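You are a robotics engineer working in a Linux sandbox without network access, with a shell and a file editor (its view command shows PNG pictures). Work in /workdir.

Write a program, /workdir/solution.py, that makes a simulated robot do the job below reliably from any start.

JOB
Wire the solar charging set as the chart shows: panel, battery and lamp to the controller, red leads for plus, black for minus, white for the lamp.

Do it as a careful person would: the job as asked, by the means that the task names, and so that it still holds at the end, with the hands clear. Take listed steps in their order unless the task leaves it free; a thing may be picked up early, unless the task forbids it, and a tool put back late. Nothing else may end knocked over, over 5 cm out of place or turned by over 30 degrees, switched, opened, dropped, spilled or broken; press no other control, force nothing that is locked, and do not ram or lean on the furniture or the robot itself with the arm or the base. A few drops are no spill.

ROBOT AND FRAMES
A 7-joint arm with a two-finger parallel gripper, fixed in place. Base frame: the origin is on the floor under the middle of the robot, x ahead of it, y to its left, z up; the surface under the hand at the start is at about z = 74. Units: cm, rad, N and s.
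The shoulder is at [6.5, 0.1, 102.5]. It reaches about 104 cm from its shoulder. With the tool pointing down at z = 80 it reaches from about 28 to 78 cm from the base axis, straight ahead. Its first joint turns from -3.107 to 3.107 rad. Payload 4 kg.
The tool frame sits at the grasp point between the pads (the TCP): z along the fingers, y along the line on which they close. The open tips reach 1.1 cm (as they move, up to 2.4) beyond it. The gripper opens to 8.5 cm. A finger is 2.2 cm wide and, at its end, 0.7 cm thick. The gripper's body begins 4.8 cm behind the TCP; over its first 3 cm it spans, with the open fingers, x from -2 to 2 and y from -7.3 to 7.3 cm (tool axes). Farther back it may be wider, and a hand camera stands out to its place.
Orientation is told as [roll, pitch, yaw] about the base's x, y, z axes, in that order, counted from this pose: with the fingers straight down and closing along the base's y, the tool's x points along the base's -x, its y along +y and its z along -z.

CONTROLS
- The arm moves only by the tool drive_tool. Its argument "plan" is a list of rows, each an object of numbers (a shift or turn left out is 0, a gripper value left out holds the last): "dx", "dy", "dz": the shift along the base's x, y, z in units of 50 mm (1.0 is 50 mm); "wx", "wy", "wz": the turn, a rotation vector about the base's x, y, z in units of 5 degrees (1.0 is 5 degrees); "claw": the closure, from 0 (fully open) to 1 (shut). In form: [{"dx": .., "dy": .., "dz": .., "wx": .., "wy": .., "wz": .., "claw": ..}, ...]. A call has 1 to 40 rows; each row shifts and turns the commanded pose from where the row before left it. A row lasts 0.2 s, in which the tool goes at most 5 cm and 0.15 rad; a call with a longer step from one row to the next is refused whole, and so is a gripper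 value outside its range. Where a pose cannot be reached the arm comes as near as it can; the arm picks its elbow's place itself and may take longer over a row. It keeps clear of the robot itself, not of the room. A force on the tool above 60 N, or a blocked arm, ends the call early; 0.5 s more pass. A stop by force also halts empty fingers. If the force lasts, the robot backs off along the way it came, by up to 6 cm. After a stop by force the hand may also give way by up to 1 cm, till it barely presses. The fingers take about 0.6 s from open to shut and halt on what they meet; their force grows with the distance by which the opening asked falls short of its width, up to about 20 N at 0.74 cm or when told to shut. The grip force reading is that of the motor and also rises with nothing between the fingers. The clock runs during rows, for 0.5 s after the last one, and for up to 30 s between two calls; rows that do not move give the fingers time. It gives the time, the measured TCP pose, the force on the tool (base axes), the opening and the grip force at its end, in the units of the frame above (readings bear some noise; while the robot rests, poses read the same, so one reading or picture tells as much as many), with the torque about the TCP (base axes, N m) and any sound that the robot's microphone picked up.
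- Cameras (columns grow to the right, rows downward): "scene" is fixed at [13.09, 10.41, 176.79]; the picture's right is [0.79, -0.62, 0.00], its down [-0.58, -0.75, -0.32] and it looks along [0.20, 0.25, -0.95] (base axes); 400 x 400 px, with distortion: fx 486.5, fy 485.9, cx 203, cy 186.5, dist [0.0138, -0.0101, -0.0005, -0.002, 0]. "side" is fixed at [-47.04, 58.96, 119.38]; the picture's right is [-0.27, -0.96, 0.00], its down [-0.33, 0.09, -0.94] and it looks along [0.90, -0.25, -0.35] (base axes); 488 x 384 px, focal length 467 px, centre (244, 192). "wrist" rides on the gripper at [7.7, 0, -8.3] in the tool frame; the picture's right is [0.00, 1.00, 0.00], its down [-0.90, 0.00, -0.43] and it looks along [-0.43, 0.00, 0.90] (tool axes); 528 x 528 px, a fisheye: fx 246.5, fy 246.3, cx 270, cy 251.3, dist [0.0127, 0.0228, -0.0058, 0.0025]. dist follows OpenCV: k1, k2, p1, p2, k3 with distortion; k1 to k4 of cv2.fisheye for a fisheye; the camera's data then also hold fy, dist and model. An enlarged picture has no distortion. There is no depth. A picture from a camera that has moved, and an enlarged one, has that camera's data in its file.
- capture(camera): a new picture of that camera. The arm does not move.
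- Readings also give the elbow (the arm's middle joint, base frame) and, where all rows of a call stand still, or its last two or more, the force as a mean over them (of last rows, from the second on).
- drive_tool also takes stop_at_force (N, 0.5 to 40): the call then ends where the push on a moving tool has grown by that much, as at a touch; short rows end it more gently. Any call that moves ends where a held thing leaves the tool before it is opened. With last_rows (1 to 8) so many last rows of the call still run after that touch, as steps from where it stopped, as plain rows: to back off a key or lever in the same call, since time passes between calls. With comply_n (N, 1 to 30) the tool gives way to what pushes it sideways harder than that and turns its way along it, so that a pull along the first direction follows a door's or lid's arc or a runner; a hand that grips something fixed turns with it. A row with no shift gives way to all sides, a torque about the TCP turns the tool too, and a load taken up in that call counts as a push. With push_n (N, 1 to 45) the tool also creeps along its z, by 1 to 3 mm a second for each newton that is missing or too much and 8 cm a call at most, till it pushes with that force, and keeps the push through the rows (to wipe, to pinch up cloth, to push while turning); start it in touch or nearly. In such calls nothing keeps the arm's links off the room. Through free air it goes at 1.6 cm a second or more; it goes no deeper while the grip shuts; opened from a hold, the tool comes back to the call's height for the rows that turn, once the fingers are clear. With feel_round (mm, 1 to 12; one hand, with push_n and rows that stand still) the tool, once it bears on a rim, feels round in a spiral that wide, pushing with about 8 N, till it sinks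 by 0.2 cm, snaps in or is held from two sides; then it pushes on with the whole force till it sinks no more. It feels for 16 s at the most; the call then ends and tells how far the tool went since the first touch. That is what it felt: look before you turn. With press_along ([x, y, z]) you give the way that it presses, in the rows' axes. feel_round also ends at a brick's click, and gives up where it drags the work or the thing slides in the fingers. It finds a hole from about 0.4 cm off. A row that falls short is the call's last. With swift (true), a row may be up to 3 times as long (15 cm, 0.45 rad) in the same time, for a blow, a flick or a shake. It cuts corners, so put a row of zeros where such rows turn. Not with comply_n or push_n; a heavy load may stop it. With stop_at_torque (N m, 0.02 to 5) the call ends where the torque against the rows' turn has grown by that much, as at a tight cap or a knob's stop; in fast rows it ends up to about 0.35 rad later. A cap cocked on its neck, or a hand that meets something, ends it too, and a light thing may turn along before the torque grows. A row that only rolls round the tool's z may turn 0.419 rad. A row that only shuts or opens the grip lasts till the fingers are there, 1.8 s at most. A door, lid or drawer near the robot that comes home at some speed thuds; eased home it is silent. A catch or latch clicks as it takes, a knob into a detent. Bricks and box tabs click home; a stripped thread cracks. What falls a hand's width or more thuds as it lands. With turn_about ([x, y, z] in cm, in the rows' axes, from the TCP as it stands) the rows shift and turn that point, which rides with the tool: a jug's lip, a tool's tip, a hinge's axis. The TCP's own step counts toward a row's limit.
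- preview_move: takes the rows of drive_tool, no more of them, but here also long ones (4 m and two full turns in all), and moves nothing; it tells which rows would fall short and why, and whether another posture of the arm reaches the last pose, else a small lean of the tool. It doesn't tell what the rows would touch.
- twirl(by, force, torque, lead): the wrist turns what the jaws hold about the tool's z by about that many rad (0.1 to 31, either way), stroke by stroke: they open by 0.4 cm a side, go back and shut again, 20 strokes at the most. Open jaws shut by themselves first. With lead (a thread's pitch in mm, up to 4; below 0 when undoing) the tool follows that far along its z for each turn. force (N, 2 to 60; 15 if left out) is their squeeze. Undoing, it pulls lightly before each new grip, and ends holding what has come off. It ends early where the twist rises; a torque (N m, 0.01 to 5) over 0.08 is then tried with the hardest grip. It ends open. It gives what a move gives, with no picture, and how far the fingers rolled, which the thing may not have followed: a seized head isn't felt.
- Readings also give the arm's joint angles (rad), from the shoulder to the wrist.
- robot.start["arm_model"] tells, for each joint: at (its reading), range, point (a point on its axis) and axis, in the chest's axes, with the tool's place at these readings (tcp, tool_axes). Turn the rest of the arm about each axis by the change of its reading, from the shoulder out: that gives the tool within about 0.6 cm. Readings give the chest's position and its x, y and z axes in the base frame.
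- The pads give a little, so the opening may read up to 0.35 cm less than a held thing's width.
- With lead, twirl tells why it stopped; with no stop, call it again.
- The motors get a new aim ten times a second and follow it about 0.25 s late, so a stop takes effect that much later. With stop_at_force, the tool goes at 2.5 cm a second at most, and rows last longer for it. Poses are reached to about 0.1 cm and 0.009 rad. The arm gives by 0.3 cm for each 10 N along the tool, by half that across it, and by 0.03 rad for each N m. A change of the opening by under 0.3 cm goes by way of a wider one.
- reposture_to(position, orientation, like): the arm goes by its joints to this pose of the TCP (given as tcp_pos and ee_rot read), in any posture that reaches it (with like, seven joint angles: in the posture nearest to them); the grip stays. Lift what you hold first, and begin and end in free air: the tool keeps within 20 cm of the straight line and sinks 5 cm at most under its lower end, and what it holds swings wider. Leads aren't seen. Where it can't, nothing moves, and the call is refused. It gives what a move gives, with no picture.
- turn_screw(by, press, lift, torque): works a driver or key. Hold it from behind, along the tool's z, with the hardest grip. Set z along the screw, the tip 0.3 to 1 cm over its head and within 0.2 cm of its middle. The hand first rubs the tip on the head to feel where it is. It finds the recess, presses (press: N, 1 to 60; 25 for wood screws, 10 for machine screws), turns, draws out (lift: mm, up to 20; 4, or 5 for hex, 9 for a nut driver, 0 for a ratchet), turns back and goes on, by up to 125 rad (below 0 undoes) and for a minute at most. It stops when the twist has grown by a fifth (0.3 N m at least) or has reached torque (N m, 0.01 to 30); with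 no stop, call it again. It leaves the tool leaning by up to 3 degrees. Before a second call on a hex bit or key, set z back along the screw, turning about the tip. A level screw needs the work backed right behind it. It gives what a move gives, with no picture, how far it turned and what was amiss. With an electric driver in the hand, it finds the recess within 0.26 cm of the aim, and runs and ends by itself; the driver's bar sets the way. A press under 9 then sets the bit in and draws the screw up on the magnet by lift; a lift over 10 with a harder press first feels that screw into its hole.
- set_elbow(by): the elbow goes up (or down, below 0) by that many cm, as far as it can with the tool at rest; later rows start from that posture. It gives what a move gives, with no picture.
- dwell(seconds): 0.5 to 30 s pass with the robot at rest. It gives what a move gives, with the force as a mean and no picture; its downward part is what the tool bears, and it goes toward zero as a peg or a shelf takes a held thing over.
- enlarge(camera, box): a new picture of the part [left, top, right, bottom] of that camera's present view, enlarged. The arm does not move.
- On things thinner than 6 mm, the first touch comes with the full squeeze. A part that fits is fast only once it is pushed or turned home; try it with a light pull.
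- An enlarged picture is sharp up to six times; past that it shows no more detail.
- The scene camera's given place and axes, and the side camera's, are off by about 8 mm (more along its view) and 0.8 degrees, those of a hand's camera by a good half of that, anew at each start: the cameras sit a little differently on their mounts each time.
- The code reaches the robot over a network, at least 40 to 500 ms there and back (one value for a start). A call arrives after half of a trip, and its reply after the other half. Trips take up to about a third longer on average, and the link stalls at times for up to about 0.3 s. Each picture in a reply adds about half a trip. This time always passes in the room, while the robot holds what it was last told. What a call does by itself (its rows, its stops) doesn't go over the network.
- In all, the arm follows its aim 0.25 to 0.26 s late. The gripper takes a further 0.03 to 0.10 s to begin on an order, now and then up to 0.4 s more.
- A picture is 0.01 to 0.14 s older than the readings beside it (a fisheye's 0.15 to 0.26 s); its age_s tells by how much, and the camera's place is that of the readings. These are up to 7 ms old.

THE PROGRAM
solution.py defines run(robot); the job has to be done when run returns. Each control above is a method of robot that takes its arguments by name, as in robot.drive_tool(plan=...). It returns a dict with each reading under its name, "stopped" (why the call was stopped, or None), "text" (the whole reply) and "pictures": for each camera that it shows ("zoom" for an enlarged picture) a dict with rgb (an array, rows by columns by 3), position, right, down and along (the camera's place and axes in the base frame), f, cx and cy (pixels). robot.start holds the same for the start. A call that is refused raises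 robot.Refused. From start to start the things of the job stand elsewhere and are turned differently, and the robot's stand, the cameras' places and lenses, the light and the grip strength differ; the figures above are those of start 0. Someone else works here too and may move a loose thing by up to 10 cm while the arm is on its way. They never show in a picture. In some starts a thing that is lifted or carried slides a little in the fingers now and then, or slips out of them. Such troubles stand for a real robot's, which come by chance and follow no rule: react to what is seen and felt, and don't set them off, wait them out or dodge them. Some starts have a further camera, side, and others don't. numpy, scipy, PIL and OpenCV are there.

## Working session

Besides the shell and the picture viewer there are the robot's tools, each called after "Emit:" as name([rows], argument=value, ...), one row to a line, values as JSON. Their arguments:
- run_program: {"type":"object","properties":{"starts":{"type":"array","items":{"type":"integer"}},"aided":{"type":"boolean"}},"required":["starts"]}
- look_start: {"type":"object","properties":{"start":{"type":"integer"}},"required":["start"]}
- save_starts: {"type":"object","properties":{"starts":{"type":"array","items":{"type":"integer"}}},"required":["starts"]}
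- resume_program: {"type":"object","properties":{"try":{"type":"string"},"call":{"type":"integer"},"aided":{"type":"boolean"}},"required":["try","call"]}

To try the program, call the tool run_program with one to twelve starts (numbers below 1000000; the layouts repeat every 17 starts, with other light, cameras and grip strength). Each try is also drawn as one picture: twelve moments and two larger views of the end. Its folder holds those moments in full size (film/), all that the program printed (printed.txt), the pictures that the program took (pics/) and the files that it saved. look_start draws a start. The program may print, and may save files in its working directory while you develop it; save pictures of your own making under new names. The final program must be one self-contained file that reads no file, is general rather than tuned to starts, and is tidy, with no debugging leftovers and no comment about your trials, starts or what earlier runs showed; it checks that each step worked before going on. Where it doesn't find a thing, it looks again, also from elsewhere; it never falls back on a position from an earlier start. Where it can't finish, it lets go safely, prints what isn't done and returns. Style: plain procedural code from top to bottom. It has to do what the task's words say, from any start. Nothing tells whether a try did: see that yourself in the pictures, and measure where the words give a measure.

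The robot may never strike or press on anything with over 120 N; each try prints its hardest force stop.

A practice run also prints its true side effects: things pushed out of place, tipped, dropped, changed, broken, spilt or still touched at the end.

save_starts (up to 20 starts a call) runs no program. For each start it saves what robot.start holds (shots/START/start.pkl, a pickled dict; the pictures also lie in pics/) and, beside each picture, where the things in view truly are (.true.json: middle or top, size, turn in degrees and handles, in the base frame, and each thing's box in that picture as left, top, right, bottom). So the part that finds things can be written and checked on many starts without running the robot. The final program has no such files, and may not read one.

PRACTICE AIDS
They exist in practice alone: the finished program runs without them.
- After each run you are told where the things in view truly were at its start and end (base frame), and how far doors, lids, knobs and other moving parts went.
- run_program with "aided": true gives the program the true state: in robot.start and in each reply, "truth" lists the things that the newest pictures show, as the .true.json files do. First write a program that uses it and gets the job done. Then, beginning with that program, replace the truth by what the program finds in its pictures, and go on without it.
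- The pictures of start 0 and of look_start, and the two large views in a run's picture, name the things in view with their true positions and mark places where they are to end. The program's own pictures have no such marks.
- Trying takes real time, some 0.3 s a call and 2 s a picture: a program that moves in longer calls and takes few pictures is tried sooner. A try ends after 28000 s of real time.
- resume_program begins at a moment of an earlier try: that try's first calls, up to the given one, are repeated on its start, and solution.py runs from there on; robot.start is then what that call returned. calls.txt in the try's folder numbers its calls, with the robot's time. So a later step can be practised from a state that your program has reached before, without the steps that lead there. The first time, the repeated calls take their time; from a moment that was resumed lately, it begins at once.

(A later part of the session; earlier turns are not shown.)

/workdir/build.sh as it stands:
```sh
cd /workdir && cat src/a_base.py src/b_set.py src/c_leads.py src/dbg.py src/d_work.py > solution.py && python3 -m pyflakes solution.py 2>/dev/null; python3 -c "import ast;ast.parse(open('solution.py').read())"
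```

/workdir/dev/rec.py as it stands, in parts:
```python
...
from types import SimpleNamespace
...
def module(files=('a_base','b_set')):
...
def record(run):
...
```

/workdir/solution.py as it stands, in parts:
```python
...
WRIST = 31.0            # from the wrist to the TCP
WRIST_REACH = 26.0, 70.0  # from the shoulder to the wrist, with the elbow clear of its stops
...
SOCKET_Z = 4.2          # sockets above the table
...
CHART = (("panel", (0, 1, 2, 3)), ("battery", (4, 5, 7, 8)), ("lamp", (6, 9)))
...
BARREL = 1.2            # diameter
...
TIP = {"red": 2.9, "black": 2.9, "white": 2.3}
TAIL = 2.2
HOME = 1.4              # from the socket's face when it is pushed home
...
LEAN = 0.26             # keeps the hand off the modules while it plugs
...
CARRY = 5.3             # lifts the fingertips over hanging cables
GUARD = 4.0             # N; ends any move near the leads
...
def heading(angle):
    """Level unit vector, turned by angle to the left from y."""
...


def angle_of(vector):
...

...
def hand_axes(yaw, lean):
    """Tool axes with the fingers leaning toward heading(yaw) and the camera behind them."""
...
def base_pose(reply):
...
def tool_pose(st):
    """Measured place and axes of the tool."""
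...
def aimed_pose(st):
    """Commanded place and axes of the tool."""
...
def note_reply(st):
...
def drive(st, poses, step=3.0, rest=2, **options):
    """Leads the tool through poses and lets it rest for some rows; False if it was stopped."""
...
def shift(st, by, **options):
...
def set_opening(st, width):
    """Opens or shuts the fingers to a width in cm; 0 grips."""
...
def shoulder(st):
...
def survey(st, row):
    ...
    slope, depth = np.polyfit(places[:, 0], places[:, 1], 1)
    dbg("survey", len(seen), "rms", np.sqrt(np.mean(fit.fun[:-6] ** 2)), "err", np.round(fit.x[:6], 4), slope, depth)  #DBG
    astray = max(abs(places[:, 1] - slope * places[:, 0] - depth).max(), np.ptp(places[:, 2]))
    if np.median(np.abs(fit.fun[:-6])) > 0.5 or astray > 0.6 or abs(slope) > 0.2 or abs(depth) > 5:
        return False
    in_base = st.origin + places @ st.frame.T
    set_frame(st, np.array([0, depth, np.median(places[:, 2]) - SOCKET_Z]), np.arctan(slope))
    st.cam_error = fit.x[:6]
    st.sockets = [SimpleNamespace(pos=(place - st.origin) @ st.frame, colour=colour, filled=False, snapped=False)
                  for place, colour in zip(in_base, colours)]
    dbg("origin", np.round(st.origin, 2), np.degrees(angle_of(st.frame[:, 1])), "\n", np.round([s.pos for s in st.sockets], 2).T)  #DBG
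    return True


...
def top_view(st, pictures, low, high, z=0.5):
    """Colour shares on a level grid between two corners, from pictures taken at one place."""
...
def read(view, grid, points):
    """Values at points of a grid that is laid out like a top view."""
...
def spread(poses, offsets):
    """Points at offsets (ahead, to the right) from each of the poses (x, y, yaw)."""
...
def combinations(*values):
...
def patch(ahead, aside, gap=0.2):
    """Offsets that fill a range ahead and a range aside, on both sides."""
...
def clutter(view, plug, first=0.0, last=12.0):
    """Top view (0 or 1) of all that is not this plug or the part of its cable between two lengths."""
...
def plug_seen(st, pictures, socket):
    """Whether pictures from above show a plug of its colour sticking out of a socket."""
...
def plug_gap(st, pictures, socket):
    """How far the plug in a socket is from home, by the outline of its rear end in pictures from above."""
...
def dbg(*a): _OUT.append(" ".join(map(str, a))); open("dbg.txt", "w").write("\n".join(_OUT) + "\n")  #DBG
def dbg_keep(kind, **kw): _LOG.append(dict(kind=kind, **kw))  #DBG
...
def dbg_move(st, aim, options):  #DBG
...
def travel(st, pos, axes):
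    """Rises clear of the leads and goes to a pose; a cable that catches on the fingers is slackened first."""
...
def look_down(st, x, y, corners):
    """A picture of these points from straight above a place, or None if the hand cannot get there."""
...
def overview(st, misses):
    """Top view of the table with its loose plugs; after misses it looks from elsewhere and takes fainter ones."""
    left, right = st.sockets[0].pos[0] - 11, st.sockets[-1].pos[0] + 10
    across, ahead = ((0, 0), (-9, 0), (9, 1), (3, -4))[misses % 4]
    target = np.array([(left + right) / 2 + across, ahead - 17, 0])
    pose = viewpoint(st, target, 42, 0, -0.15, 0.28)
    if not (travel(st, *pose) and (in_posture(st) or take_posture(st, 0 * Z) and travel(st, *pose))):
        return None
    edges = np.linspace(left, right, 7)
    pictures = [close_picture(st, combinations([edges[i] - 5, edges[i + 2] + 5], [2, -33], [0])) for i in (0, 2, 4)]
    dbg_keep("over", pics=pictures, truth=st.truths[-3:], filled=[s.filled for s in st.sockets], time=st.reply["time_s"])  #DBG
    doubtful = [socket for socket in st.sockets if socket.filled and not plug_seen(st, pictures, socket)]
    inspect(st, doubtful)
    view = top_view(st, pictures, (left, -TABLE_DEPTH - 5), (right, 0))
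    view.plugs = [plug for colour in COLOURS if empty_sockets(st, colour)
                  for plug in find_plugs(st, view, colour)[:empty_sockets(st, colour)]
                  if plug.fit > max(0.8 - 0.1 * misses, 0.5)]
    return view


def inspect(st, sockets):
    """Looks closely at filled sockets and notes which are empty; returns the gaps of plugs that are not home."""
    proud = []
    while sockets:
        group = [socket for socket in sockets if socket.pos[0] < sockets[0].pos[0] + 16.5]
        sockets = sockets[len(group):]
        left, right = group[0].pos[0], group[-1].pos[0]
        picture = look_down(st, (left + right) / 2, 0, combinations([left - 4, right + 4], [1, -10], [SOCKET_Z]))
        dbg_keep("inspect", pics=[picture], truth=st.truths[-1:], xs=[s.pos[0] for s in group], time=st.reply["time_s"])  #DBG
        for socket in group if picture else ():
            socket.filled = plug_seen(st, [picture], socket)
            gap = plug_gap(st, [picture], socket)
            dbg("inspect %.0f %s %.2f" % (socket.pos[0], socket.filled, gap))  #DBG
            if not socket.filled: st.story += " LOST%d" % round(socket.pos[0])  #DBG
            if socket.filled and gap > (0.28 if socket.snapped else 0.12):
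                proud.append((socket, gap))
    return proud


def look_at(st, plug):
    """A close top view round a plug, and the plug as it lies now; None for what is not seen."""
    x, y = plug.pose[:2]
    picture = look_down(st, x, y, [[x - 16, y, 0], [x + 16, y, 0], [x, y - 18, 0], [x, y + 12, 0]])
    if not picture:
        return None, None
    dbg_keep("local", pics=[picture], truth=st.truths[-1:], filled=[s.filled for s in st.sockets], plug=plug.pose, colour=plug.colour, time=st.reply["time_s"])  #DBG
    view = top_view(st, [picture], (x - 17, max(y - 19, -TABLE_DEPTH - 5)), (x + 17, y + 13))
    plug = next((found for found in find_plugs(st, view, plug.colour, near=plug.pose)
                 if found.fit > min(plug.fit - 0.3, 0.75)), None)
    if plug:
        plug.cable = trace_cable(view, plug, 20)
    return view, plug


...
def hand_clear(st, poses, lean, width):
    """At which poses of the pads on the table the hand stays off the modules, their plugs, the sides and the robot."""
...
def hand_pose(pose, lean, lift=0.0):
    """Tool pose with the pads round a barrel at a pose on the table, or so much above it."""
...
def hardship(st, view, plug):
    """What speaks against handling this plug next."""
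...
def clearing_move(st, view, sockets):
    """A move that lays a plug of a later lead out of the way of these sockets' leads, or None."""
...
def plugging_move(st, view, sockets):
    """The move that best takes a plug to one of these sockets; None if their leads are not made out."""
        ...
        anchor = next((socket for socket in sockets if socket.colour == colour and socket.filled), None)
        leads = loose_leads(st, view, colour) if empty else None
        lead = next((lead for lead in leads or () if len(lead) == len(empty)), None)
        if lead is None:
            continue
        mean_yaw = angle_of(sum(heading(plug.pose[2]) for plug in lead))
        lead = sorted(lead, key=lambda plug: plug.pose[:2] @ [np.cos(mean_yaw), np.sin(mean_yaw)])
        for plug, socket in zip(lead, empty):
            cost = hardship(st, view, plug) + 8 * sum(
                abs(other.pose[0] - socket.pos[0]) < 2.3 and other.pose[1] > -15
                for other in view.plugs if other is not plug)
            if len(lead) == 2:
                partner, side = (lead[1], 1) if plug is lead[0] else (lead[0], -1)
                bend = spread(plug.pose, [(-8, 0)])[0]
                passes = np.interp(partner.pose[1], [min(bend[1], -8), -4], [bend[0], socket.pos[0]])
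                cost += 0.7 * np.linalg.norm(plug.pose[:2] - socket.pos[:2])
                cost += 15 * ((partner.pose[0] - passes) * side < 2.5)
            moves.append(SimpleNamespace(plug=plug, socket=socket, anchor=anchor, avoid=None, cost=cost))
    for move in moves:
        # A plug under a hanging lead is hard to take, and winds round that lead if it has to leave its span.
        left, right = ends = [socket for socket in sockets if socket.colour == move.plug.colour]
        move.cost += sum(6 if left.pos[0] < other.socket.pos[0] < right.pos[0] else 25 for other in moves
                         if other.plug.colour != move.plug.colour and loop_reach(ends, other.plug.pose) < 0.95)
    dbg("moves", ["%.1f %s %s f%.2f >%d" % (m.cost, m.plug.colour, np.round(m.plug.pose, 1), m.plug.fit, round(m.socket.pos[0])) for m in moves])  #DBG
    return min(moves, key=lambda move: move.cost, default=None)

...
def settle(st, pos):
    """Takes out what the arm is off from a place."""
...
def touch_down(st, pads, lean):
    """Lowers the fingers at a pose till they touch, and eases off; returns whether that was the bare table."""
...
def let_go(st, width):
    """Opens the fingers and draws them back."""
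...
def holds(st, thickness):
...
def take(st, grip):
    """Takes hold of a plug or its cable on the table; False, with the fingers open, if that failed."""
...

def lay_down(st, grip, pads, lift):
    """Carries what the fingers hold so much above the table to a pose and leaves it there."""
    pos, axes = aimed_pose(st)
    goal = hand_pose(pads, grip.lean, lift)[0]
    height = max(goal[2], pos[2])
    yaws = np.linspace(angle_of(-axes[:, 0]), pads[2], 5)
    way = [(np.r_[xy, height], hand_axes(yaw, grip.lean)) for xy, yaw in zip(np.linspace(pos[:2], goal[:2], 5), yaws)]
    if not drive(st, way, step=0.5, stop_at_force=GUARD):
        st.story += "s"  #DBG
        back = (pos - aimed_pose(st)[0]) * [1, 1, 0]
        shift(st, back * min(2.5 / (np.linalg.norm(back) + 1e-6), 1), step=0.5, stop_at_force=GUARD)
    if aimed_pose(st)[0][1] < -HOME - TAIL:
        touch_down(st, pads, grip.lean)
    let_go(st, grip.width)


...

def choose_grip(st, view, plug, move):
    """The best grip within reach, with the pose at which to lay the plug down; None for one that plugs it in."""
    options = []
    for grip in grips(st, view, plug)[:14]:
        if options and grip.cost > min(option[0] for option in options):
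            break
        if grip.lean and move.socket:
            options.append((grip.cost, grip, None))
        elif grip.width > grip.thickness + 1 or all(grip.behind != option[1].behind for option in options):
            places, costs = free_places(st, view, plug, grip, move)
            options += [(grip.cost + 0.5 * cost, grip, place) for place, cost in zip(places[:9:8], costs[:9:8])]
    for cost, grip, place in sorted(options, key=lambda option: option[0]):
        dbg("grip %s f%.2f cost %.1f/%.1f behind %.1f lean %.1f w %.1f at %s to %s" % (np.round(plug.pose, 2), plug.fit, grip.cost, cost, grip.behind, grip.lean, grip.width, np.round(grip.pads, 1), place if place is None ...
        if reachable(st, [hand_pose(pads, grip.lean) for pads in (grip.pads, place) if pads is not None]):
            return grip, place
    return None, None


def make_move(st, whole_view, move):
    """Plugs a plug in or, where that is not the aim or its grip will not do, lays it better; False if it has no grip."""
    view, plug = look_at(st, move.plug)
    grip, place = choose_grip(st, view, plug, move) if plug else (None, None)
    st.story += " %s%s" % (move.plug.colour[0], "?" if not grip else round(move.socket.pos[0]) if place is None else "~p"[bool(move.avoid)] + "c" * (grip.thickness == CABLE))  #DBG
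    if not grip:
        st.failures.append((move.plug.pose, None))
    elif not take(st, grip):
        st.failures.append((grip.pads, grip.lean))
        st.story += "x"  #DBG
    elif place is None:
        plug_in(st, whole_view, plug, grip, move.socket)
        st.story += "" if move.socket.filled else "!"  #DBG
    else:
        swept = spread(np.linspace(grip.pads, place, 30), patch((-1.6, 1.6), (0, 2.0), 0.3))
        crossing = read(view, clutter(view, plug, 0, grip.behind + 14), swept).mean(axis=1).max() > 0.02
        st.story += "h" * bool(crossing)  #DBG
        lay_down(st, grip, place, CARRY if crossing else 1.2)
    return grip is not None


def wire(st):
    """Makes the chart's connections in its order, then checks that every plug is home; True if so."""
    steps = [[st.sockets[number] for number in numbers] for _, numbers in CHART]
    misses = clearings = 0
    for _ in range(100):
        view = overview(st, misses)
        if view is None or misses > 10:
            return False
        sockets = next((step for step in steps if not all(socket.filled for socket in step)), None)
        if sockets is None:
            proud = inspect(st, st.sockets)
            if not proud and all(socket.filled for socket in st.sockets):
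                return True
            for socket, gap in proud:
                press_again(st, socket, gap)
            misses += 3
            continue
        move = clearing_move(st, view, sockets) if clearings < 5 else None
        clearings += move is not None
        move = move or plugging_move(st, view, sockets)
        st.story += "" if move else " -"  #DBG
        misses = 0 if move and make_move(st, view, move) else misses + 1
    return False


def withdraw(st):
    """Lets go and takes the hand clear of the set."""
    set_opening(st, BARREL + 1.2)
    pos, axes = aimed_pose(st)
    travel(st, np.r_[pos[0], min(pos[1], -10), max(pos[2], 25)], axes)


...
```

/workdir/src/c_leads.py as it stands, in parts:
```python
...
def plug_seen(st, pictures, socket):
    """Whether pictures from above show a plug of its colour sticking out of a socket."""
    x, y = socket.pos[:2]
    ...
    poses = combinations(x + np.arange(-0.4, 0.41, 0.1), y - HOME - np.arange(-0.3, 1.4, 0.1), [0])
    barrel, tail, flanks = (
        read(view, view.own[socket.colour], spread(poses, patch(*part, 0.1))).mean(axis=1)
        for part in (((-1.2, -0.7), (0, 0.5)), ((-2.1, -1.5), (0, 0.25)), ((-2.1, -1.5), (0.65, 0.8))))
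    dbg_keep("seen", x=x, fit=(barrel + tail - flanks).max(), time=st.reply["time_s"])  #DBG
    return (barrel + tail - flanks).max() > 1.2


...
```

View /workdir/view/a.png

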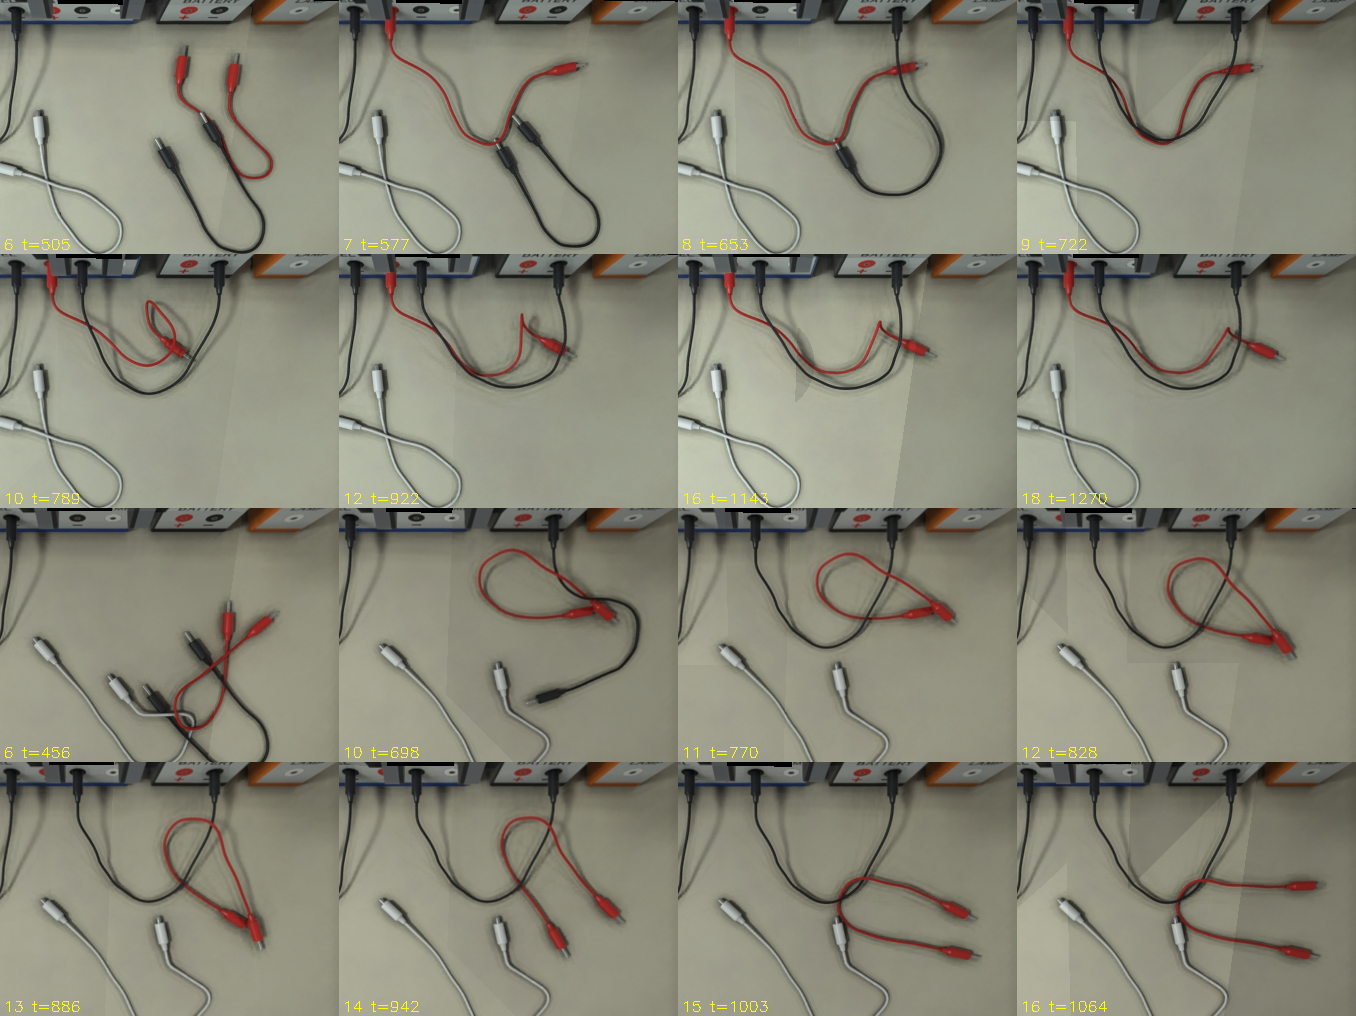

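```bash
cd /workdir && cp solution.py dev/solution_v022.py && python3 - <<'E'
def sub(path, old, new):
    s=open(path).read(); assert s.count(old)==1,(path,old,s.count(old)); open(path,'w').write(s.replace(old,new))
def between(path, a, b, new):
    s=open(path).read(); i=s.index(a); j=s.index(b,i); open(path,'w').write(s[:i]+new+s[j:])
A,B,C,D=('src/%s.py'%n for n in ('a_base','b_set','c_leads','d_work'))
sub(B,'''    st.sockets = [SimpleNamespace(pos=(place - st.origin) @ st.frame, colour=colour, filled=False, snapped=False)
                  for place, colour in zip(in_base, colours)]
''','''    st.sockets = [SimpleNamespace(pos=(place - st.origin) @ st.frame, colour=colour,
                                  filled=False, home=False, tested=False, blocked=False)
                  for place, colour in zip(in_base, colours)]
''')
sub(D,'''    doubtful = [socket for socket in st.sockets if socket.filled and not plug_seen(st, pictures, socket)]
    inspect(st, doubtful)
''','''    inspect(st, [socket for socket in st.sockets
                 if socket.filled and not (socket.home and plug_seen(st, pictures, socket))])
''')
between(D,"def inspect(","def look_at(",'''def inspect(st, sockets):
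    """Looks closely at sockets and notes which are empty; returns those whose plug stands out, with its gap."""
    proud = []
    while sockets:
        group = [socket for socket in sockets if socket.pos[0] < sockets[0].pos[0] + 16.5]
        sockets = sockets[len(group):]
        left, right = group[0].pos[0], group[-1].pos[0]
        picture = look_down(st, (left + right) / 2, 0, combinations([left - 4, right + 4], [1, -10], [SOCKET_Z]))
        dbg_keep("inspect", pics=[picture], truth=st.truths[-1:], xs=[s.pos[0] for s in group], time=st.reply["time_s"])  #DBG
        for socket in group if picture else ():
            gap = plug_gap(st, [picture], socket)
            dbg("inspect %.0f %s %.2f" % (socket.pos[0], plug_seen(st, [picture], socket), gap))  #DBG
            if not plug_seen(st, [picture], socket):
                st.story += " LOST%d" % round(socket.pos[0])  #DBG
                socket.filled = socket.home = socket.tested = False
            elif gap < (0.36 if socket.home else 0.12):
                socket.home = True
            elif not socket.tested:
                proud.append((socket, gap))
    return proud


''')
between(D,"            cost = hardship(st, view, plug) + 8 * sum(","            moves.append(",'''            others = [spread(other.pose, [(0, 0), (-3, 0)]) for other in view.plugs if other is not plug]
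            cost = hardship(st, view, plug) + 8 * sum(
                ((abs(body[:, 0] - socket.pos[0]) < 2.3) & (body[:, 1] > -15)).any() for body in others)
            if len(lead) == 2:
                # The first plug should neither be carried past its partner nor draw its cable across it.
                partner, side = (lead[1], 1) if plug is lead[0] else (lead[0], -1)
                bend = spread(plug.pose, [(-8, 0)])[0]
                passes = np.interp(partner.pose[1], [min(bend[1], -8), -4], [bend[0], socket.pos[0]])
                cost += 0.7 * np.linalg.norm(plug.pose[:2] - socket.pos[:2])
                cost += 1.5 * max((socket.pos[0] - partner.pose[0]) * side + 2, 0)
                cost += 15 * ((partner.pose[0] - passes) * side < 2.5)
''')
between(D,"def lay_down(","def choose_grip(",'''def free_pin(st, view, plug, grip):
    """Slides the held plug back from under a cable that crosses its pin, so that it does not lift that cable."""
    crossed = read(view, clutter(view, plug), spread(plug.pose, patch((1.0, 3.2), (0.7, 1.4), 0.1))).mean() > 0.07
    back = -3.5 * heading(plug.pose[2])
    if crossed and grip.thickness == BARREL and hand_clear(st, grip.pads + back, grip.lean, grip.width):
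        st.story += "f"  #DBG
        shift(st, back + 0.1 * Z, step=0.5, stop_at_force=GUARD)


def lay_down(st, pads, lean, width, lift):
    """Carries what the fingers hold so much above the table to a pose and leaves it there."""
    pos, axes = aimed_pose(st)
    goal = hand_pose(pads, lean, lift)[0]
    height = max(goal[2], pos[2])
    yaws = np.linspace(angle_of(-axes[:, 0]), pads[2], 5)
    way = [(np.r_[xy, height], hand_axes(yaw, lean)) for xy, yaw in zip(np.linspace(pos[:2], goal[:2], 5), yaws)]
    if not drive(st, way, step=0.5, stop_at_force=GUARD):
        st.story += "s"  #DBG
        back = (pos - aimed_pose(st)[0]) * [1, 1, 0]
        shift(st, back * min(2.5 / (np.linalg.norm(back) + 1e-6), 1), step=0.5, stop_at_force=GUARD)
    if aimed_pose(st)[0][1] < -HOME - TAIL:
        touch_down(st, pads, lean)
    let_go(st, width)


def put_aside(st, view):
    """Lays a plug that was not plugged in on a free part of the table."""
    x, y, _ = tool_pose(st)[0]
    spots = combinations(x + np.arange(-8, 8.1), min(y, -7) - np.arange(11), [0])
    cost = (60 * read(view, sum(view.own.values()), spread(spots, patch((-2.2, 2.8), (0, 2.6), 0.25))).mean(axis=1)
            + 0.12 * np.linalg.norm(spots[:, :2] - (x, y - 6), axis=1) + 50 * ~hand_clear(st, spots, LEAN, 3.5))
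    lay_down(st, spots[np.argmin(cost)], LEAN, BARREL + 1.2, CARRY)


def push_home(st, socket, barrel):
    """Pushes the held plug into the socket before it and notes if it snaps in; returns its gap from home."""
    def gap():
        pos, axes = tool_pose(st)
        return socket.pos[1] - HOME - (pos + axes @ barrel)[1]

    st.heard = ""
    shift(st, (gap() + 0.3) * Y, step=0.2, rest=0, stop_at_force=6)
    first = gap()  #DBG
    if 0.7 < gap() < 2.2:
        st.reply = st.robot.drive_tool(plan=[{"dx": 0.0}] * 3, push_n=12, feel_round=5,
                                       press_along=st.frame[:, 1].tolist())
        note_reply(st)
        st.aim = base_pose(st.reply)
        dbg_move(st, st.aim, "feel")  #DBG
    if gap() < 1.0:
        shift(st, (max(gap(), 0) + 1.2) * Y, step=0.15, rest=3, stop_at_force=17)
    if not st.reply["stopped"]:
        drive(st, [(tool_pose(st)[0], aimed_pose(st)[1])], step=0.4, rest=0)
    dbg("push: first %.2f gap %.2f heard %r" % (first, gap(), st.heard))  #DBG
    socket.home = socket.home or "snap" in st.heard
    return gap()


def is_fast(st):
    """Tries the held plug with a light pull."""
    before = tool_pose(st)[0][1]
    shift(st, -0.7 * Y, step=0.1, rest=0, stop_at_force=3)
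    dbg("pull: moved %.2f" % (before - tool_pose(st)[0][1]))  #DBG
    return before - tool_pose(st)[0][1] < 0.15


def socket_grip(socket, gap):
    """Tool pose with the pads round a plug that sticks in its socket, gap short of home."""
    x, y, z = socket.pos
    return hand_pose(np.array([x, y - HOME - gap - 0.3, 0]), LEAN, z - BARREL / 2 - 0.1)


def regrip(st, socket, gap):
    """Grips a plug that sticks in its socket anew; returns its barrel's place in the tool."""
    pos, axes = socket_grip(socket, gap)
    set_opening(st, BARREL + 0.9)
    drive(st, [(pos, axes)], step=0.4, stop_at_force=GUARD)
    settle(st, pos)
    set_opening(st, 0)
    return (socket.pos - (HOME + gap) * Y - tool_pose(st)[0]) @ axes


def seat(st, socket, barrel):
    """Pushes the held plug home, gripping it anew if it sticks; True once it is fast."""
    for last in (False, False, True):
        gap = push_home(st, socket, barrel)
        if (socket.home or last and gap < 0.7) and is_fast(st):
            return True
        socket.home = False
        if last or gap > TIP[socket.colour] - HOME - 0.3:
            return False
        barrel = regrip(st, socket, max(gap, 0.5))
        if not holds(st, BARREL):
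            return False


def back_out(st, view, socket):
    """Takes away a plug that does not go home. If it gets lost on the way, the next look tells where it is."""
    st.story += "B"  #DBG
    socket.blocked = True
    pos, axes = aimed_pose(st)
    way = [(pos - 2.5 * Y, axes), (pos - 4.5 * Y + 1.7 * Z, axes)]
    if holds(st, BARREL) and drive(st, way, step=0.3, stop_at_force=15) and holds(st, BARREL):
        socket.filled = False
        put_aside(st, view)
    else:
        let_go(st, BARREL + 1.2)


def press_again(st, view, socket, gap):
    """Pushes a plug home that seems to stand out of its socket, or takes it out if it is jammed."""
    pos, axes = socket_grip(socket, gap)
    st.story += " P%d" % round(socket.pos[0])  #DBG
    set_opening(st, BARREL + 0.9)
    if not travel(st, pos - 7 * axes[:, 2], axes):
        return
    settle(st, pos - 7 * axes[:, 2])
    barrel = regrip(st, socket, min(gap + 0.2, 0.7) if socket.home else gap + 0.2)
    if holds(st, BARREL):
        push_home(st, socket, barrel)
        socket.tested = socket.home = socket.home and is_fast(st)
        if not socket.home:
            return back_out(st, view, socket)
    elif st.reply["opening"] < 0.1:
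        socket.filled = socket.home = False
    let_go(st, BARREL + 1.2)


def plug_in(st, view, socket, barrel):
    """Carries the held plug to its socket and seats it; it comes from higher up where a cable may be in the way."""
    pos, axes = aimed_pose(st)
    square = hand_axes(0, LEAN)
    front = socket.pos - (TIP[socket.colour] + 1.0) * Y - square @ barrel
    high = pos[2] + CARRY + 5 * socket.blocked
    nearest = shoulder(st)[1] + WRIST_REACH[0] + WRIST * np.sin(LEAN)
    way = [(np.r_[pos[:2], high], axes), (np.r_[pos[0], np.clip(pos[1], nearest, -7.5), high], square),
           (np.r_[front[0], front[1] - 1.0, high], square), (front, square)]
    if drive(st, way, step=0.5, stop_at_force=GUARD) and holds(st, BARREL):
        settle(st, front)
        socket.filled = True
        if not seat(st, socket, barrel):
            return back_out(st, view, socket)
    elif st.reply["opening"] > 0.1:
        return put_aside(st, view)
    let_go(st, BARREL + 1.2)


''')
between(D,"    if not grip:\n        st.failures","def withdraw(",'''    if not grip:
        st.failures.append((move.plug.pose, None))
        return False
    if not take(st, grip):
        st.failures.append((grip.pads, grip.lean))
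        st.story += "x"  #DBG
        return True
    pos, axes = tool_pose(st)
    barrel = (np.r_[plug.pose[:2], BARREL / 2] - pos) @ axes * [1, 0, 1]
    free_pin(st, view, plug, grip)
    if place is None:
        plug_in(st, whole_view, move.socket, barrel)
        st.story += "" if move.socket.home else "!"  #DBG
    else:
        swept = spread(np.linspace(grip.pads, place, 30), patch((-1.6, 1.6), (0, 2.0), 0.3))
        crossing = read(view, clutter(view, plug, 0, grip.behind + 14), swept).mean(axis=1).max() > 0.02
        st.story += "h" * bool(crossing)  #DBG
        lay_down(st, place, grip.lean, grip.width, CARRY if crossing else 1.2)
    return True


def wire(st):
    """Makes the chart's connections in its order, then checks that every plug is home; True if so."""
    steps = [[st.sockets[number] for number in numbers] for _, numbers in CHART]
    misses = clearings = 0
    for _ in range(100):
        view = overview(st, misses)
        if view is None or misses > 10:
            return False
        sockets = next((step for step in steps if not all(socket.filled for socket in step)), None)
        unsure = [socket for socket in st.sockets if socket.filled and not socket.home] if sockets else st.sockets
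        if unsure:
            proud = inspect(st, unsure)
            if not proud and all(socket.home for socket in st.sockets):
                return True
            for socket, gap in proud:
                press_again(st, view, socket, gap)
            misses += 2
            continue
        move = clearing_move(st, view, sockets) if clearings < 5 else None
        clearings += move is not None
        move = move or plugging_move(st, view, sockets)
        st.story += "" if move else " -"  #DBG
        misses = 0 if move and make_move(st, view, move) else misses + 1
    return False


''')
E
sh build.sh; grep -n "snapped" solution.py; sed -n '/^def make_move/,/^def wire/p' solution.py | head -12
```

```text
def make_move(st, whole_view, move):
    """Plugs a plug in or, where that is not the aim or its grip will not do, lays it better; False if it has no grip."""
    view, plug = look_at(st, move.plug)
    grip, place = choose_grip(st, view, plug, move) if plug else (None, None)
    st.story += " %s%s" % (move.plug.colour[0], "?" if not grip else round(move.socket.pos[0]) if place is None else "~p"[bool(move.avoid)] + "c" * (grip.thickness == CABLE))  #DBG
    if not grip:
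        st.failures.append((move.plug.pose, None))
        return False
    if not take(st, grip):
        st.failures.append((grip.pads, grip.lean))
        st.story += "x"  #DBG
        return True
```

```bash
cd /workdir && python3 - <<'E'
def sub(path, old, new):
    s=open(path).read(); assert s.count(old)==1,(path,old,s.count(old)); open(path,'w').write(s.replace(old,new))
A,B,C,D=('src/%s.py'%n for n in ('a_base','b_set','c_leads','d_work'))
sub(D,'''    elif st.reply["opening"] < 0.1:
        socket.filled = socket.home = False''','''    elif st.reply["opening"] < 0.1 and np.linalg.norm(tool_pose(st)[0] - pos) < 1:
        socket.filled = socket.home = False''')
E
cat > dev/t_seen.py <<'E'
from rec import *
S=module(('a_base','b_set','c_leads'))
def score(st,pictures,socket,w):
    x,y=socket.pos[:2]
    view=S.top_view(st,pictures,(x-6,y-11),(x+6,y),socket.pos[2])
    poses=S.combinations(x+np.arange(-0.4,0.41,0.1),y-S.HOME-np.arange(-0.3,1.4,0.1),[0])
    out=[]
    for k in w:
        g=view.own[socket.colour]+k*view.others[socket.colour]
        b,t=(S.read(view,g,S.spread(poses,S.patch(*p,0.1))).mean(axis=1) for p in (((-1.2,-0.7),(0,0.5)),((-2.1,-1.5),(0,0.25))))
        f=S.read(view,view.own[socket.colour],S.spread(poses,S.patch((-2.1,-1.5),(0.65,0.8),0.1))).mean(axis=1)
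        out.append((b+t-f).max())
    return out
F=[];E=[];I=[]
for run in sys.argv[1:]:
    st,L=record(run)
    for e in [e for e in L if e['kind']=='over'][1::2]:
        for s,f in zip(st.sockets,e['filled']): (F if f else E).append(score(st,e['pics'],s,(0,0.6)))
    for e in [e for e in L if e['kind']=='inspect']:
        for s in st.sockets:
            if min(abs(np.array(e['xs'])-s.pos[0]))<0.1: I.append(score(st,e['pics'],s,(0,0.6)))
for n,a,sl in (('filled',F,slice(0,6)),('empty',E,slice(-6,None)),('inspect',I,slice(0,6))):
    a=np.sort(np.array(a),axis=0); print(n,len(a),a[sl].T.round(2).tolist())
E
cd dev; python3 t_seen.py 022_start145 022_start134 022_start144 022_start126 022_start119 022_start131; cd ..; sh build.sh; cat > src/z_jam.py <<'E'

_push_home = push_home
def push_home(st, socket, barrel):
    if socket.blocked or socket.pos[0] < -2.5 or socket.pos[0] > 25:
        return _push_home(st, socket, barrel)
    def gap():
        pos, axes = tool_pose(st)
        return socket.pos[1] - HOME - (pos + axes @ barrel)[1]
    shift(st, (gap() - 0.45) * Y, step=0.2, rest=2, stop_at_force=5)
    dbg("weak gap %.2f" % gap())
    return gap()
E
cat src/z_jam.py >> solution.py
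```

```text
filled 342 [[0.6899999976158142, 0.8100000023841858, 1.0800000429153442, 1.1200000047683716, 1.1200000047683716, 1.1200000047683716], [0.8100000023841858, 1.0800000429153442, 1.1699999570846558, 1.2599999904632568, 1.2799999713897705, 1.2799999713897705]]
empty 258 [[0.25999999046325684, 0.3199999928474426, 0.3400000035762787, 0.4399999976158142, 0.5799999833106995, 0.699999988079071], [0.5799999833106995, 0.6600000262260437, 0.6800000071525574, 0.699999988079071, 0.699999988079071, 0.7099999785423279]]
inspect 167 [[1.399999976158142, 1.4500000476837158, 1.4500000476837158, 1.4700000286102295, 1.4800000190734863, 1.4900000095367432], [1.5, 1.5099999904632568, 1.5399999618530273, 1.5399999618530273, 1.5499999523162842, 1.559999942779541]]
```

Emit:
run_program(starts=[145,142,135])

```text
start 145: the program ran to its end; ended at 1917 s after 652 calls; force stops 0; side effects: none; picture: runs/023_start145/film.png
truly, at the start (base frame, cm): red patch lead middle [14.6, 45.7, 74.3]; red lead plug middle [19.1, 55.5, 74.6], turned -43.0 degrees; red lead plug middle [24.0, 50.8, 74.6], turned -43.0 degrees; black patch lead middle [23.8, 37.8, 74.3]; black lead plug middle [27.6, 47.8, 74.6], turned -39.0 degrees; black lead plug middle [32.8, 43.5, 74.6], turned -39.0 degrees; white patch lead middle [36.7, 31.2, 74.5]; white lead plug middle [41.1, 42.0, 74.6], turned -40.0 degrees; white lead plug middle [46.3, 37.6, 74.6], turned -40.0 degrees; black patch lead middle [29.7, 26.5, 74.3]; black lead plug middle [36.0, 35.1, 74.6], turned -55.0 degrees; black lead plug middle [39.9, 29.6, 74.6], turned -55.0 degrees; red patch lead middle [42.4, 21.6, 74.3]; red lead plug middle [48.2, 30.6, 74.6], turned -51.0 degrees; red lead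 plug middle [52.4, 25.3, 74.6], turned -51.0 degrees
truly, at the end (base frame, cm): red patch lead middle [24.5, 53.1, 76.3]; red lead plug middle [27.4, 63.8, 78.2], turned -45.0 degrees; red lead plug middle [35.8, 55.4, 78.2], turned -45.0 degrees; black patch lead middle [27.4, 50.1, 76.2]; black lead plug middle [29.9, 61.3, 78.2], turned -45.0 degrees; black lead plug middle [38.4, 52.8, 78.2], turned -45.0 degrees; white patch lead middle [47.4, 29.6, 76.1]; white lead plug middle [46.6, 44.1, 78.2], turned -45.0 degrees; white lead plug middle [61.8, 29.0, 78.1], turned -45.0 degrees; black patch lead middle [42.9, 35.3, 76.2]; black lead plug middle [43.9, 47.3, 78.2], turned -45.0 degrees; black lead plug middle [55.3, 35.8, 78.2], turned -45.0 degrees; red patch lead middle [40.6, 37.6, 76.2]; red lead plug middle [41.4, 49.8, 78.2], turned -45.0 degrees; red lead plug middle [52.8, 38.4, 78.2], turned -46.0 degrees
 b-4 r-20 r-8f b~h b-16 wph wp b4B! b4 b20fB! b20! b20x r0f! P0B wpc b~ b20 r16! P16B r16 r0 w8B! P8 w8B! LOST8 w~c w8 w~c w29
Done: panel, battery and lamp are wired to the controller.

start 142: the program ran to its end; ended at 1606 s after 475 calls; force stops 0; side effects: none; picture: runs/023_start142/film.png
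truly, at the start (base frame, cm): red patch lead middle [35.1, 14.4, 74.3]; red lead plug middle [45.6, 16.5, 74.6], turned -97.0 degrees; red lead plug middle [44.8, 9.7, 74.6], turned -97.0 degrees; black patch lead middle [40.1, 3.7, 74.3]; black lead plug middle [50.3, 0.4, 74.6], turned -127.0 degrees; black lead plug middle [46.2, -5.1, 74.6], turned -127.0 degrees; white patch lead middle [32.7, -19.5, 74.3]; white lead plug middle [39.2, -9.6, 74.6], turned -50.0 degrees; white lead plug middle [43.6, -14.8, 74.6], turned -50.0 degrees; black patch lead middle [39.1, -29.7, 74.3]; black lead plug middle [47.1, -22.5, 74.6], turned -66.0 degrees; black lead plug middle [49.8, -28.8, 74.6], turned -66.0 degrees; red patch lead middle [33.6, -40.4, 74.3]; red lead plug middle [42.6, -34.6, 74.6], turned -75.0 degrees; red lead plug middle [44.3, -41.2, 74.6], turned -75.0 degrees; link block middle [44.5, 25.1, 75.9], turned -90.0 degrees
truly, at the end (base frame, cm): red patch lead middle [44.8, 4.7, 76.3]; red lead plug middle [54.5, 10.8, 78.2], turned -90.0 degrees; red lead plug middle [54.5, -1.2, 78.2], turned -90.0 degrees; black patch lead middle [44.9, 1.3, 76.2]; black lead plug middle [54.5, 7.2, 78.2], turned -90.0 degrees; black lead plug middle [54.5, -4.8, 78.2], turned -90.0 degrees; white patch lead middle [44.2, -27.4, 76.1]; white lead plug middle [54.2, -16.8, 78.3], turned -90.0 degrees; white lead plug middle [54.2, -38.2, 78.1], turned -90.0 degrees; black patch lead middle [45.4, -21.0, 76.1]; black lead plug middle [54.5, -12.6, 78.2], turned -90.0 degrees; black lead plug middle [54.5, -28.8, 78.2], turned -90.0 degrees; red patch lead middle [45.3, -16.5, 76.3]; red lead plug middle [54.5, -9.0, 78.2], turned -90.0 degrees; red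 lead plug middle [54.5, -25.2, 78.2], turned -90.0 degrees; wiring chart middle [77.4, -18.0, 87.3], turned -94.0 degrees
 b-17 b-5 r-9 r-21 wph b19! P19B b19 b3B! b3 r-1! r-1! P-1B r-1f r~ r15B! r15 w7B! w7 w28
Done: panel, battery and lamp are wired to the controller.

start 135: the program ran to its end; ended at 1448 s after 501 calls; force stops 0; side effects: none; picture: runs/023_start135/film.png
truly, at the start (base frame, cm): red patch lead middle [23.1, 46.5, 74.3]; red lead plug middle [26.9, 56.5, 74.6], turned -39.0 degrees; red lead plug middle [32.2, 52.2, 74.6], turned -39.0 degrees; black patch lead middle [31.7, 38.9, 74.3]; black lead plug middle [36.4, 48.5, 74.6], turned -45.0 degrees; black lead plug middle [41.2, 43.7, 74.6], turned -45.0 degrees; white patch lead middle [34.9, 36.5, 74.3]; white lead plug middle [39.9, 47.2, 74.6], turned -42.0 degrees; white lead plug middle [45.0, 42.7, 74.6], turned -42.0 degrees; black patch lead middle [48.6, 18.7, 74.3]; black lead plug middle [50.4, 29.2, 74.6], turned -29.0 degrees; black lead plug middle [56.4, 26.0, 74.6], turned -29.0 degrees; red patch lead middle [60.6, 11.0, 74.3]; red lead plug middle [63.3, 21.3, 74.6], turned -33.0 degrees; red lead plug middle [69.0, 17.6, 74.6], turned -33.0 degrees
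truly, at the end (base frame, cm): red patch lead middle [31.7, 52.9, 76.2]; red lead plug middle [34.4, 63.8, 78.2], turned -45.0 degrees; red lead plug middle [42.9, 55.4, 78.2], turned -45.0 degrees; black patch lead middle [34.4, 50.2, 76.3]; black lead plug middle [37.0, 61.3, 78.2], turned -45.0 degrees; black lead plug middle [45.5, 52.8, 78.2], turned -45.0 degrees; white patch lead middle [54.7, 29.1, 76.2]; white lead plug middle [53.7, 44.0, 78.3], turned -43.0 degrees; white lead plug middle [68.8, 29.0, 78.2], turned -45.0 degrees; black patch lead middle [50.4, 34.9, 76.2]; black lead plug middle [51.0, 47.3, 78.2], turned -45.0 degrees; black lead plug middle [62.4, 35.9, 78.2], turned -45.0 degrees; red patch lead middle [47.7, 37.5, 76.2]; red lead plug middle [48.4, 49.8, 78.2], turned -45.0 degrees; red lead plug middle [59.9, 38.4, 78.2], turned -45.0 degrees; wiring chart middle [69.4, 61.6, 87.3], turned -44.0 degrees
 wp b-4 wpfh b-16 r-20 r-8 wp b20! P20B b20 b4! P4B b4 r0B! r16B! r16 r0 w29 w8B! w8
Done: panel, battery and lamp are wired to the controller.
```

```bash
cd /workdir; sh build.sh; n=$(grep -n "^moves.*>8'" runs/023_start145/dbg.txt | head -1 | cut -d: -f1); sed -n "$n,\$p" runs/023_start145/dbg.txt | sed 's/stop_at_force/saf/; s/ \[\] \[.*//; s/err \[[^]]*\]//' | grep -E "^[a-z]|stopped|claw': 1.0" | cut -c1-130 | head -44
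```

```text
moves ['11.7 white [ -1.7 -13.8   0.3] f1.36 >8', '26.0 white [ 12.6 -13.4  -0.8] f1.31 >29']
grip [ -1.61 -13.8    0.32] f1.40 cost 0.0/0.0 behind 0.2 lean 0.3 w 2.4 at [ -1.5 -14.    0.3] to None
  t=1476 [ -1.36 -14.57   2.63] yaw 18  F [-1.   0.6  0.1] 2.4 {'saf': 3} stopped in row 7: FORCE a
touch 0.05
  t=1478 [ -1.36 -14.57   2.74] yaw 18  F [-0.   0.1  0.3] 1.23 {'claw': 1.0} 
take: opening 1.23
weak gap 0.56
  t=1498 [ 7.78 -2.86  6.18] yaw -0  F [-0.1 -0.4  0. ] 0.0 {'claw': 1.0} 
inspect 8 True 0.42
inspect 8 True 0.42
  t=1543 [ 7.85 -2.86  6.12] yaw -0  F [ 0.  -0.2 -0. ] 0.0 {'claw': 1.0} 
moves ['2.8 white [ 7.7 -2.2  0.1] f1.03 >8', '26.1 white [ 12.4 -13.4  -1. ] f1.20 >29']
grip [ 7.97 -2.2   0.04] f1.14 cost 1.0/1.0 behind 0.6 lean 0.3 w 1.9 at [ 8.  -2.8  0. ] to None
  t=1584 [ 8.02 -3.26  2.65] yaw 2  F [-1.2  1.9  0.4] 1.87 {'saf': 3} stopped in row 7: FORCE a
touch 0.07
  t=1586 [ 7.87 -3.23  2.76] yaw 2  F [-1.9  0.  -0.1] 1.17 {'claw': 1.0} 
take: opening 1.17
  t=1600 [ 7.82 -3.27  6.33] yaw 0  F [ 1.  -0.6 -0.1] 1.17 {'saf': 6} stopped in row 9: FORCE a
  t=1615 [ 8.23 -2.49  6.12] yaw 1  F [-0.6 -7.9 -0.3] 1.17 feel stopped in row 3: it sank and bears again, or is held from t ['th
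push: first 0.79 gap -0.69 heard ''
  t=1623 [ 7.77 -2.71  6.16] yaw 0  F [-0.1 -0.1  0.1] 0.0 {'claw': 1.0} 
inspect 8 False 1.30
moves ['21.2 white [ 9.9 -4.5 -0.6] f1.48 >8', '26.7 white [ 12.4 -13.5  -1.1] f1.16 >29']
grip [ 9.79 -4.6  -0.59] f1.48 cost 2.4/2.7 behind 3.7 lean 0.0 w 1.6 at [ 7.7 -7.6 -0.7] to [  9.7 -10.6  -0.1]
  t=1666 [ 7.64 -7.8   2.46] yaw -39  F [ 0.1 -0.8  0.5] 1.58 {'saf': 3} stopped in row 7: FORCE a
touch 0.08
  t=1669 [ 7.68 -7.78  2.56] yaw -39  F [ 0.   0.1 -0.1] 0.2 {'claw': 1.0} 
take: opening 0.20
  t=1675 [  9.76 -10.63   2.45] yaw -6  F [ 0.4 -0.6  0.7] 0.2 {'saf': 3} stopped in row 7: FORCE a
touch 0.07
moves ['5.2 white [10.5 -7.  -0.2] f1.47 >8', '26.1 white [ 12.5 -13.4  -1. ] f1.20 >29']
grip [10.41 -7.12 -0.21] f1.46 cost 0.0/0.0 behind 0.2 lean 0.3 w 2.4 at [10.4 -7.4 -0.2] to None
  t=1717 [10.27 -7.77  2.62] yaw -12  F [0.7 1.1 0. ] 2.39 {'saf': 3} stopped in row 7: FORCE a
touch 0.04
  t=1719 [10.23 -7.78  2.75] yaw -12  F [-0.1  0.1  0.1] 1.22 {'claw': 1.0} 
take: opening 1.22
  t=1733 [ 7.69 -2.57  6.37] yaw -0  F [ 0.1  0.6 -0.2] 1.22 {'saf': 6} stopped in row 10: FORCE 
  t=1736 [ 7.67 -2.04  6.36] yaw -0  F [-0.6 -0.4 -0.2] 1.22 {'saf': 17} stopped in row 11: FORCE  ['heard: snap'] [1.3, 0.9, 0.9,
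push: first 0.44 gap -0.08 heard 'heard: snap'
  t=1737 [ 7.67 -2.04  6.36] yaw -0  F [-0.1  0.2 -0.4] 1.22 {'saf': 3} stopped in row 4: FORCE a
pull: moved 0.00
moves ['11.7 white [ 12.5 -13.4  -1.1] f1.17 >29']
grip [ 12.35 -13.42  -1.05] f1.12 cost 2.9/3.5 behind 6.7 lean 0.0 w 1.6 at [  6.8 -17.2  -0.8] to [ 11.8 -25.2   0.2]
  t=1778 [  6.92 -17.11   2.46] yaw -45  F [ 0.1 -0.8  0.2] 1.6 {'saf': 3} stopped in row 7: FORCE a
```

```bash
cd /workdir && python3 - <<'E'
def sub(path, old, new):
    s=open(path).read(); assert s.count(old)==1,(path,old,s.count(old)); open(path,'w').write(s.replace(old,new))
A,B,C,D=('src/%s.py'%n for n in ('a_base','b_set','c_leads','d_work'))
sub(C,'''    barrel, tail, flanks = (
        read(view, view.own[socket.colour], spread(poses, patch(*part, 0.1))).mean(axis=1)
        for part in (((-1.2, -0.7), (0, 0.5)), ((-2.1, -1.5), (0, 0.25)), ((-2.1, -1.5), (0.65, 0.8))))
''','''    own = view.own[socket.colour]
    or_hidden = own + 0.5 * view.others[socket.colour]
    barrel, tail, flanks = (
        read(view, grid, spread(poses, patch(ahead, aside, 0.1))).mean(axis=1) for grid, ahead, aside in (
            (or_hidden, (-1.2, -0.7), (0, 0.5)), (or_hidden, (-2.1, -1.5), (0, 0.25)), (own, (-2.1, -1.5), (0.65, 0.8))))
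''')
sub(C,"    return (barrel + tail - flanks).max() > 1.2","    return (barrel + tail - flanks).max() > 1.15")
E
sh build.sh
```

```text
(no output)
```

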